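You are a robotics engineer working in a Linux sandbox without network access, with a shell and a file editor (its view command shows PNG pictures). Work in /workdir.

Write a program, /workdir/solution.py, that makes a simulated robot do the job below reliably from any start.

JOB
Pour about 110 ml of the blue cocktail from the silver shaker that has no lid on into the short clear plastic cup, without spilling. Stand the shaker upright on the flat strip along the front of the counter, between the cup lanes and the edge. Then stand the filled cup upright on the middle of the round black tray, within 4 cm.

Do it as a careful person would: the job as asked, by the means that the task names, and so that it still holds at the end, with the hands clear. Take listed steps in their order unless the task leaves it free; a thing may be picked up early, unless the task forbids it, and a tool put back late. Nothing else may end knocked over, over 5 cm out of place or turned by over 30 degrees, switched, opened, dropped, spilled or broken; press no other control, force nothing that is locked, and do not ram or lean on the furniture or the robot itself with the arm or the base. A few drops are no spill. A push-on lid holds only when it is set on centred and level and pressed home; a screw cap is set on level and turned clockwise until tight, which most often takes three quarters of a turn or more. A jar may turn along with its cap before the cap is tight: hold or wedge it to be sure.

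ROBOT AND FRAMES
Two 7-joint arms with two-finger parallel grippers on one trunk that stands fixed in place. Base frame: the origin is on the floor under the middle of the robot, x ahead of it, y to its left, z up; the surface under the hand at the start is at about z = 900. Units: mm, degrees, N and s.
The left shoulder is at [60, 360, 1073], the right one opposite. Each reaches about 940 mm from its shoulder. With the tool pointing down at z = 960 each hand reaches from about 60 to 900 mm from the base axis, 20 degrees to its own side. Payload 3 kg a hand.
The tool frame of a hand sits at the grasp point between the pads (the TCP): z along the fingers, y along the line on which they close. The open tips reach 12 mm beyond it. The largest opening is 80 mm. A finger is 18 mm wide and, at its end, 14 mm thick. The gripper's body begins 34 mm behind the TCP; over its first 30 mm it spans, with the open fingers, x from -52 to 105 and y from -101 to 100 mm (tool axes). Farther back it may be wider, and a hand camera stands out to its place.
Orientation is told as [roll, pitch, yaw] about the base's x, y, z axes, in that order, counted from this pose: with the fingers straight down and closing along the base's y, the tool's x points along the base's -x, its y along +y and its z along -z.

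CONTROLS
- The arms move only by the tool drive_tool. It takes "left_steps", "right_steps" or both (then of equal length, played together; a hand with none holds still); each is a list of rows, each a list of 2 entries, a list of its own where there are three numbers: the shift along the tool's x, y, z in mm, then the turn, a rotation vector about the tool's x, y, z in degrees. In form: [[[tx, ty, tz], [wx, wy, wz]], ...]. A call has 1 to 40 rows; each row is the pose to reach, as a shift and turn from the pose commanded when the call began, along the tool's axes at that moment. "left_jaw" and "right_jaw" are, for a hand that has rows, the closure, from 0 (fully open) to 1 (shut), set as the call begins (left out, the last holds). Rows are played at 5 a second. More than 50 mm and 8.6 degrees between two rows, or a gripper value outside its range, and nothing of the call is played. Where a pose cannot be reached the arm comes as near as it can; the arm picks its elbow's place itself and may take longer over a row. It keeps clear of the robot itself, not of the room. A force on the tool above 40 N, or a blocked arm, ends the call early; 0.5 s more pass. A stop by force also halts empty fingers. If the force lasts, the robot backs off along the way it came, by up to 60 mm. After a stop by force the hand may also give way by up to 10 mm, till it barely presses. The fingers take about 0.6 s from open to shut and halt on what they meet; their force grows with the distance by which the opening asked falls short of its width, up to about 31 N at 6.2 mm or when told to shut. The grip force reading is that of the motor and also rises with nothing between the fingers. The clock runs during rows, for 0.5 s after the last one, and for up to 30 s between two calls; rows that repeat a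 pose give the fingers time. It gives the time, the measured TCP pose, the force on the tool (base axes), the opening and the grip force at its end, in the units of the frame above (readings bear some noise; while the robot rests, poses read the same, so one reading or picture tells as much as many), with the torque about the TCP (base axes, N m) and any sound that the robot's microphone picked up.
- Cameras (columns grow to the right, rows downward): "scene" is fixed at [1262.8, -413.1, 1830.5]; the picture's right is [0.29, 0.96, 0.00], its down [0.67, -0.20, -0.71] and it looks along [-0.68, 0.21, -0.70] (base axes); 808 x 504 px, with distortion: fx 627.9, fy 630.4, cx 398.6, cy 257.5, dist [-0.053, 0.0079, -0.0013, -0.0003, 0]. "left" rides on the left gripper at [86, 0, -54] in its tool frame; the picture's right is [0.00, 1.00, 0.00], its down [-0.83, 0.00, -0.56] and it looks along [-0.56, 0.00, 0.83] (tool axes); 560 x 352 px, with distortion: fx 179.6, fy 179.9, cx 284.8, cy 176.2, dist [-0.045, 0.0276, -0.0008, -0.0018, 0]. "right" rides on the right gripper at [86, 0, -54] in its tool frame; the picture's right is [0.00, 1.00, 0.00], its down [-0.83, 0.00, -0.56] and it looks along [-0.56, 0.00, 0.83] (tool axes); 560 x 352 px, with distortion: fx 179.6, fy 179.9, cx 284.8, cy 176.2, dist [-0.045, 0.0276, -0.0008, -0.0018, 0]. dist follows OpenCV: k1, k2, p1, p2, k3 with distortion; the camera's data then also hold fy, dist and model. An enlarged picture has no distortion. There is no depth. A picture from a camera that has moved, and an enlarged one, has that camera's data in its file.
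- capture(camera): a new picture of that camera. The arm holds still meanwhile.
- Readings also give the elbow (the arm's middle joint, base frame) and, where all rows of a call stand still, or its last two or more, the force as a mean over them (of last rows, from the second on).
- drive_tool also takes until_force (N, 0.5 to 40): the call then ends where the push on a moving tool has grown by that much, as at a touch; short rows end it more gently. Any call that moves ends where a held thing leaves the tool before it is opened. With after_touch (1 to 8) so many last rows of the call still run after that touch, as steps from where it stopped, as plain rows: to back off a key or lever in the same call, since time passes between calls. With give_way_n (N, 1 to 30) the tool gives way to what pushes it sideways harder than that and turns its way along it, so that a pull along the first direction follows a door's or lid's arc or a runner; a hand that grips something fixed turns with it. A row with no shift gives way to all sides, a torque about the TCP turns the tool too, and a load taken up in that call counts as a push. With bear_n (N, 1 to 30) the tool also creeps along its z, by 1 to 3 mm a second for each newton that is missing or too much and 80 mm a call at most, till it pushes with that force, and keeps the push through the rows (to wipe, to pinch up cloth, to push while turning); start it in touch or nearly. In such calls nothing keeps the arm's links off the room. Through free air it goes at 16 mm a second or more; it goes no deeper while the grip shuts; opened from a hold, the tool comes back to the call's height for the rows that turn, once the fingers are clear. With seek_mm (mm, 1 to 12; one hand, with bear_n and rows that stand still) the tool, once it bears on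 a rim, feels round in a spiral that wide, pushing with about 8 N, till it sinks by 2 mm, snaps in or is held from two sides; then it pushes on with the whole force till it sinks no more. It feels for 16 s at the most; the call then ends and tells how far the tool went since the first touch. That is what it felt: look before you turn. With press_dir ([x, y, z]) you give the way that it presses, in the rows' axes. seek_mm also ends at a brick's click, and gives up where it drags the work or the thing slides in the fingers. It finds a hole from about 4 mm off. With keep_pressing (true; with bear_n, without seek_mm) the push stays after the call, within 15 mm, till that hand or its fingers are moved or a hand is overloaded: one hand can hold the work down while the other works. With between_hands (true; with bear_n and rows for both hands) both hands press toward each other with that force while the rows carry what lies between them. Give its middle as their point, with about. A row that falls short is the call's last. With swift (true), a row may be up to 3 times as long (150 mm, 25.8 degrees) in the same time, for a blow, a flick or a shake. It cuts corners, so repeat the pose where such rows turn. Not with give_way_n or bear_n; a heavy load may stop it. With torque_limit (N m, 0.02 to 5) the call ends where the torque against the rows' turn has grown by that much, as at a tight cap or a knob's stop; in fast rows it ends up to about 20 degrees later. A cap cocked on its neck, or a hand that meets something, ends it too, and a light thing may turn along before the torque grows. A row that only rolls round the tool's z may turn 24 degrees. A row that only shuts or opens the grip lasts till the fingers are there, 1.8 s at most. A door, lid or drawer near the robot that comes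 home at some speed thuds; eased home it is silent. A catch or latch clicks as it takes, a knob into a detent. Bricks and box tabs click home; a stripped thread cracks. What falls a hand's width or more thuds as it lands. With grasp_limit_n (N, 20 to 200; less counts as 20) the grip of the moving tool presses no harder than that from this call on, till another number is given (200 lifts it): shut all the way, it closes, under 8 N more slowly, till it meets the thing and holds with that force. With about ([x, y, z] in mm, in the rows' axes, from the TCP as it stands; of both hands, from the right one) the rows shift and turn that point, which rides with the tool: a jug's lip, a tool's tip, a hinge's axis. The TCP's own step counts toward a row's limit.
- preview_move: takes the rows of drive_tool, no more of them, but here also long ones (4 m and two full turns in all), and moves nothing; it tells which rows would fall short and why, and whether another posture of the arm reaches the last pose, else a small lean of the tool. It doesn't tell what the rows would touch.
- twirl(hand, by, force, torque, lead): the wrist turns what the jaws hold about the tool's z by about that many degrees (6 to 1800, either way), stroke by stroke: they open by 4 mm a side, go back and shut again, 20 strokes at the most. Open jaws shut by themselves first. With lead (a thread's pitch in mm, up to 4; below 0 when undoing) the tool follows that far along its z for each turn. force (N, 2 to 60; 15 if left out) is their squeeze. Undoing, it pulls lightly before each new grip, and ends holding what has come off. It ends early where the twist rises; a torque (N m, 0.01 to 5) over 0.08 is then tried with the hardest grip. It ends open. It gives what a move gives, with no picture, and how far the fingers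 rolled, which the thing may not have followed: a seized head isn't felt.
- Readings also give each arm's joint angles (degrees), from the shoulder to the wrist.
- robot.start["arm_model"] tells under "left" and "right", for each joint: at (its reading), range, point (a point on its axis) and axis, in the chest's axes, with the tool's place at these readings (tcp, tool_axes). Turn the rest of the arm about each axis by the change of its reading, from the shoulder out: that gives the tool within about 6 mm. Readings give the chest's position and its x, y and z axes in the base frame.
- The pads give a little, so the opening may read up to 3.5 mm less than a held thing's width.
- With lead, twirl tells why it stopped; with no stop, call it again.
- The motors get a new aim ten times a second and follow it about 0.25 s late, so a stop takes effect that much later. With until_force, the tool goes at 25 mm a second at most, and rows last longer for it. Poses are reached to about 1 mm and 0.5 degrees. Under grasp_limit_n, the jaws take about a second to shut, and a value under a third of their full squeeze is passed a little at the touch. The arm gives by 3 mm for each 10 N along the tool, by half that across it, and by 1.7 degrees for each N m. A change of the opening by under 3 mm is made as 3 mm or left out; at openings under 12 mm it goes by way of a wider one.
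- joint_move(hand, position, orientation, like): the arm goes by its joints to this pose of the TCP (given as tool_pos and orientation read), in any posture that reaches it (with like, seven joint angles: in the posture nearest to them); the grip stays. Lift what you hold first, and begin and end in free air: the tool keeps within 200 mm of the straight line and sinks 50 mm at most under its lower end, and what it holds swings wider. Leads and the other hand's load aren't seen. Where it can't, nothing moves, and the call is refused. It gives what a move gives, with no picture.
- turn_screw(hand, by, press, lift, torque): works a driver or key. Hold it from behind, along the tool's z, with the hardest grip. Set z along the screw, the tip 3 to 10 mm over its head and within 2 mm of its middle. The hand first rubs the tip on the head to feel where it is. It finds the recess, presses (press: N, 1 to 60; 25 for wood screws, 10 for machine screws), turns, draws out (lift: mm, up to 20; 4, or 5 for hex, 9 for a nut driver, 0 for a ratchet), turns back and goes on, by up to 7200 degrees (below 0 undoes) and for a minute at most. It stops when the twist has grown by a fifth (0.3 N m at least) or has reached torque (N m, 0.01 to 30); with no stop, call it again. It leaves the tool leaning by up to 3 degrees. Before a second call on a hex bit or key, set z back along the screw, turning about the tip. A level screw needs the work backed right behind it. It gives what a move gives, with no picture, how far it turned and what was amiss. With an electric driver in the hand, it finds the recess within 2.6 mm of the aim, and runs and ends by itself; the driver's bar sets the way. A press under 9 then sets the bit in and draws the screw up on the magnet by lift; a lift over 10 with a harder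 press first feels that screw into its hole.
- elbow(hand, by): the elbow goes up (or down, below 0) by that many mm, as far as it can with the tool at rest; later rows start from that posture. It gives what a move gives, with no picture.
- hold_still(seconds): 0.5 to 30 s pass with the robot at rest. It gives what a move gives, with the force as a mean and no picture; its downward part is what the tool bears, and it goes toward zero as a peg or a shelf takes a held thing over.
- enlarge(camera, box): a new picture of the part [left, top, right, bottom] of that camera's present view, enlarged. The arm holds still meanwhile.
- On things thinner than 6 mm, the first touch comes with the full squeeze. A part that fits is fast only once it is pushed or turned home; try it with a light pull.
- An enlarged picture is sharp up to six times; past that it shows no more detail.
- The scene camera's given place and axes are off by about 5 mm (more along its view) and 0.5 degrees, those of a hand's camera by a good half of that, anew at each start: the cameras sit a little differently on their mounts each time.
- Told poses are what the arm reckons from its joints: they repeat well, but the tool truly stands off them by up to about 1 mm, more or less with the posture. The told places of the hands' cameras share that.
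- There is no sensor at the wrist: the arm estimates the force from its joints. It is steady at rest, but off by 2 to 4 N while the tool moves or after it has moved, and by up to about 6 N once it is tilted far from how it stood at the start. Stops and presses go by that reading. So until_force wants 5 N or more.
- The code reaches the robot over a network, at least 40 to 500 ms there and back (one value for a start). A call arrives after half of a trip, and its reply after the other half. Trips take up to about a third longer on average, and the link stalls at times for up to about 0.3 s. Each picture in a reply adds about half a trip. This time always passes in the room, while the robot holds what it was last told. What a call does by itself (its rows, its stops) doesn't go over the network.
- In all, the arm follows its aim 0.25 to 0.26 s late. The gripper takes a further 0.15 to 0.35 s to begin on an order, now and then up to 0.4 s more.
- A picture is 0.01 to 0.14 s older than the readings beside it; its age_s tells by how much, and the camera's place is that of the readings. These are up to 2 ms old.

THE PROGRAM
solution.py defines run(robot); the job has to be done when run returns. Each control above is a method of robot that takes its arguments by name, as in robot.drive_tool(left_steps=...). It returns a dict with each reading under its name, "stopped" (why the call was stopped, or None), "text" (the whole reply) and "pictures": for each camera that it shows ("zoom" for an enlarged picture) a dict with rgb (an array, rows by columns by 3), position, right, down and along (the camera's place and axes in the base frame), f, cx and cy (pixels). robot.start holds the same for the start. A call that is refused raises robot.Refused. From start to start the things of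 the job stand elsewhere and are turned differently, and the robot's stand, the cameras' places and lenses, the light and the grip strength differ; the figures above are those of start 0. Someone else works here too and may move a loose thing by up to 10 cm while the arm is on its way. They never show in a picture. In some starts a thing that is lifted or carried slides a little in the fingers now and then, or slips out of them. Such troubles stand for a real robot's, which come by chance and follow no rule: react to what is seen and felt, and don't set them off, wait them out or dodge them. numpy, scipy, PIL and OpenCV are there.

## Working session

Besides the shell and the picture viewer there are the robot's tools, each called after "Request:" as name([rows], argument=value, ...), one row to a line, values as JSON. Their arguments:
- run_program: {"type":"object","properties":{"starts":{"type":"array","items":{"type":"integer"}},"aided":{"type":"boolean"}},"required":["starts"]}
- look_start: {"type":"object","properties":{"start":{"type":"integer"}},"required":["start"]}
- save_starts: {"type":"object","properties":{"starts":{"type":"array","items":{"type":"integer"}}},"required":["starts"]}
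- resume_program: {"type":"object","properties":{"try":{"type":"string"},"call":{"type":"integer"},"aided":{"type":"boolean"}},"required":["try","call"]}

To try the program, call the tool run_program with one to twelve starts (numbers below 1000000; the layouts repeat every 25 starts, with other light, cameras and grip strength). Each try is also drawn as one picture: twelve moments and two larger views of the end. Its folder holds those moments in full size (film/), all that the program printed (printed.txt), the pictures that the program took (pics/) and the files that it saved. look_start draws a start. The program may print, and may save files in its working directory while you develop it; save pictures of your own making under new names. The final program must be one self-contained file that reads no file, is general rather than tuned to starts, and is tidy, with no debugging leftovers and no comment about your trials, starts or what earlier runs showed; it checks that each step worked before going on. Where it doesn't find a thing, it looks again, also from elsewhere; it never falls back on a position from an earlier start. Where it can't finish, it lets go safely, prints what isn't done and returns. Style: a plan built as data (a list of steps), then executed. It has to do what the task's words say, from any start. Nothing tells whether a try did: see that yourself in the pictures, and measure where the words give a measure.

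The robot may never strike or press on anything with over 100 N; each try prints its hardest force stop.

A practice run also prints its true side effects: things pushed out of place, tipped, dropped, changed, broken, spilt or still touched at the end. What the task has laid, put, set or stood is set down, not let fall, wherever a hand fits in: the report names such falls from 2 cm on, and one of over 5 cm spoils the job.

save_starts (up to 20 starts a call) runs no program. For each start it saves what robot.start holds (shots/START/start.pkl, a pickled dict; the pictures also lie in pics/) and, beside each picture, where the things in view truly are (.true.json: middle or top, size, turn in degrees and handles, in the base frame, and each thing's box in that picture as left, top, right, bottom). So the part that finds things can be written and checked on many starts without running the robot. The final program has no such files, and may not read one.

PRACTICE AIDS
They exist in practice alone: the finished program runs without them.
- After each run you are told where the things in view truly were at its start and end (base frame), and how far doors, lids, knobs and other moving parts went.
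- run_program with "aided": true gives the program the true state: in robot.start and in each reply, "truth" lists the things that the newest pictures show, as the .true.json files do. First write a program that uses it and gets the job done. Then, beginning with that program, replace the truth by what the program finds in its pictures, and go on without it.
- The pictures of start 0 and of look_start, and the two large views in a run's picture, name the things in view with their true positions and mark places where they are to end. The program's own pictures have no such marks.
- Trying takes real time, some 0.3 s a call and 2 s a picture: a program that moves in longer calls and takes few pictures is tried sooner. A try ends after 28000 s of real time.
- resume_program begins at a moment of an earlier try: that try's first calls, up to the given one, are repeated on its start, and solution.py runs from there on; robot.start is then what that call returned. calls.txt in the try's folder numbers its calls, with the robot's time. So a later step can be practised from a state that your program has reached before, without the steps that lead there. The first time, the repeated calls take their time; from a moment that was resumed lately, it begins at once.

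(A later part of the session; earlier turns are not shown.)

View /workdir/runs/027_start322/film.png

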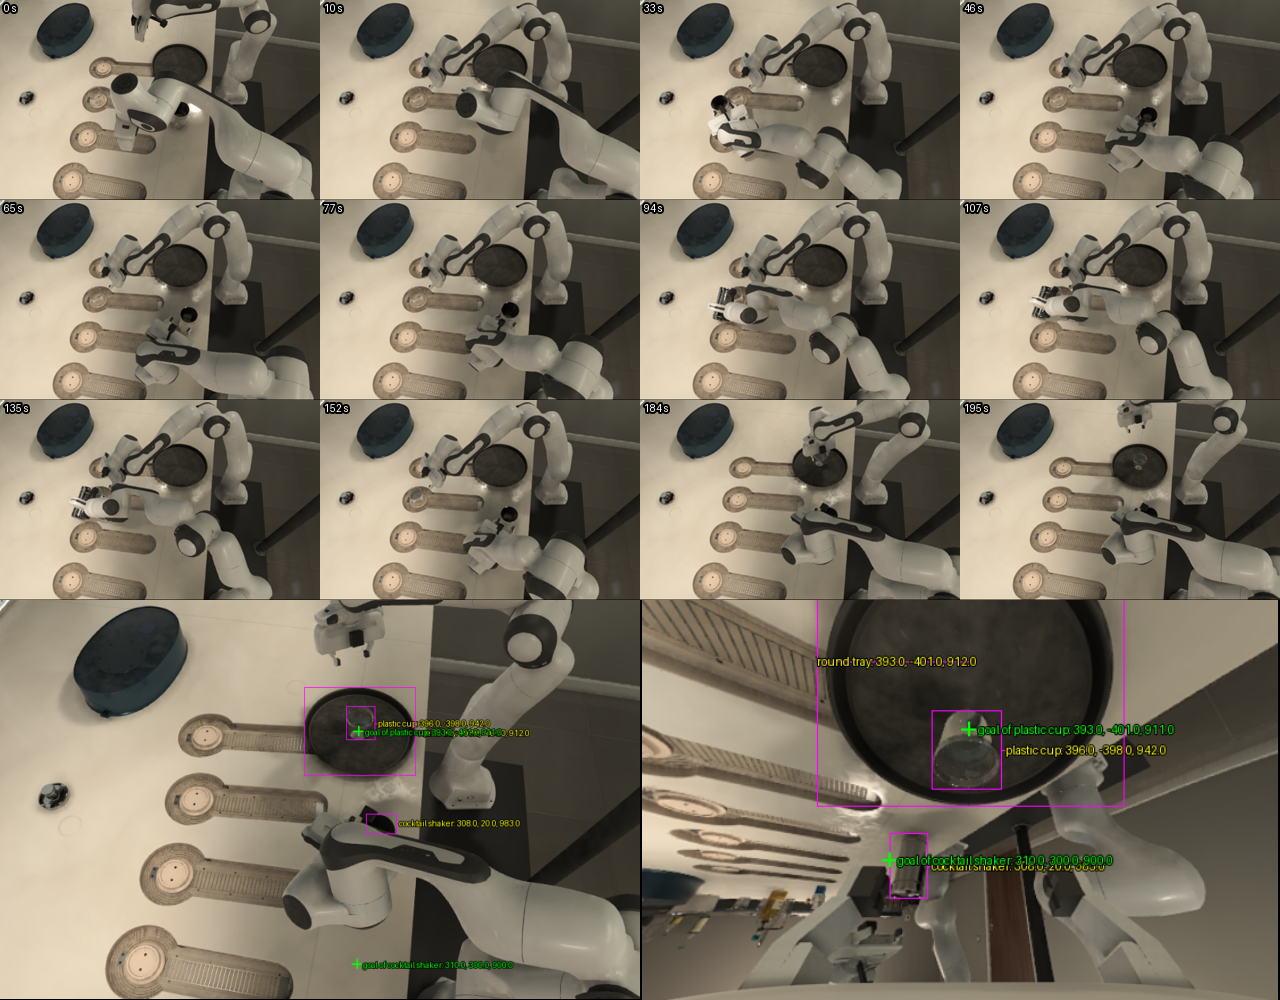

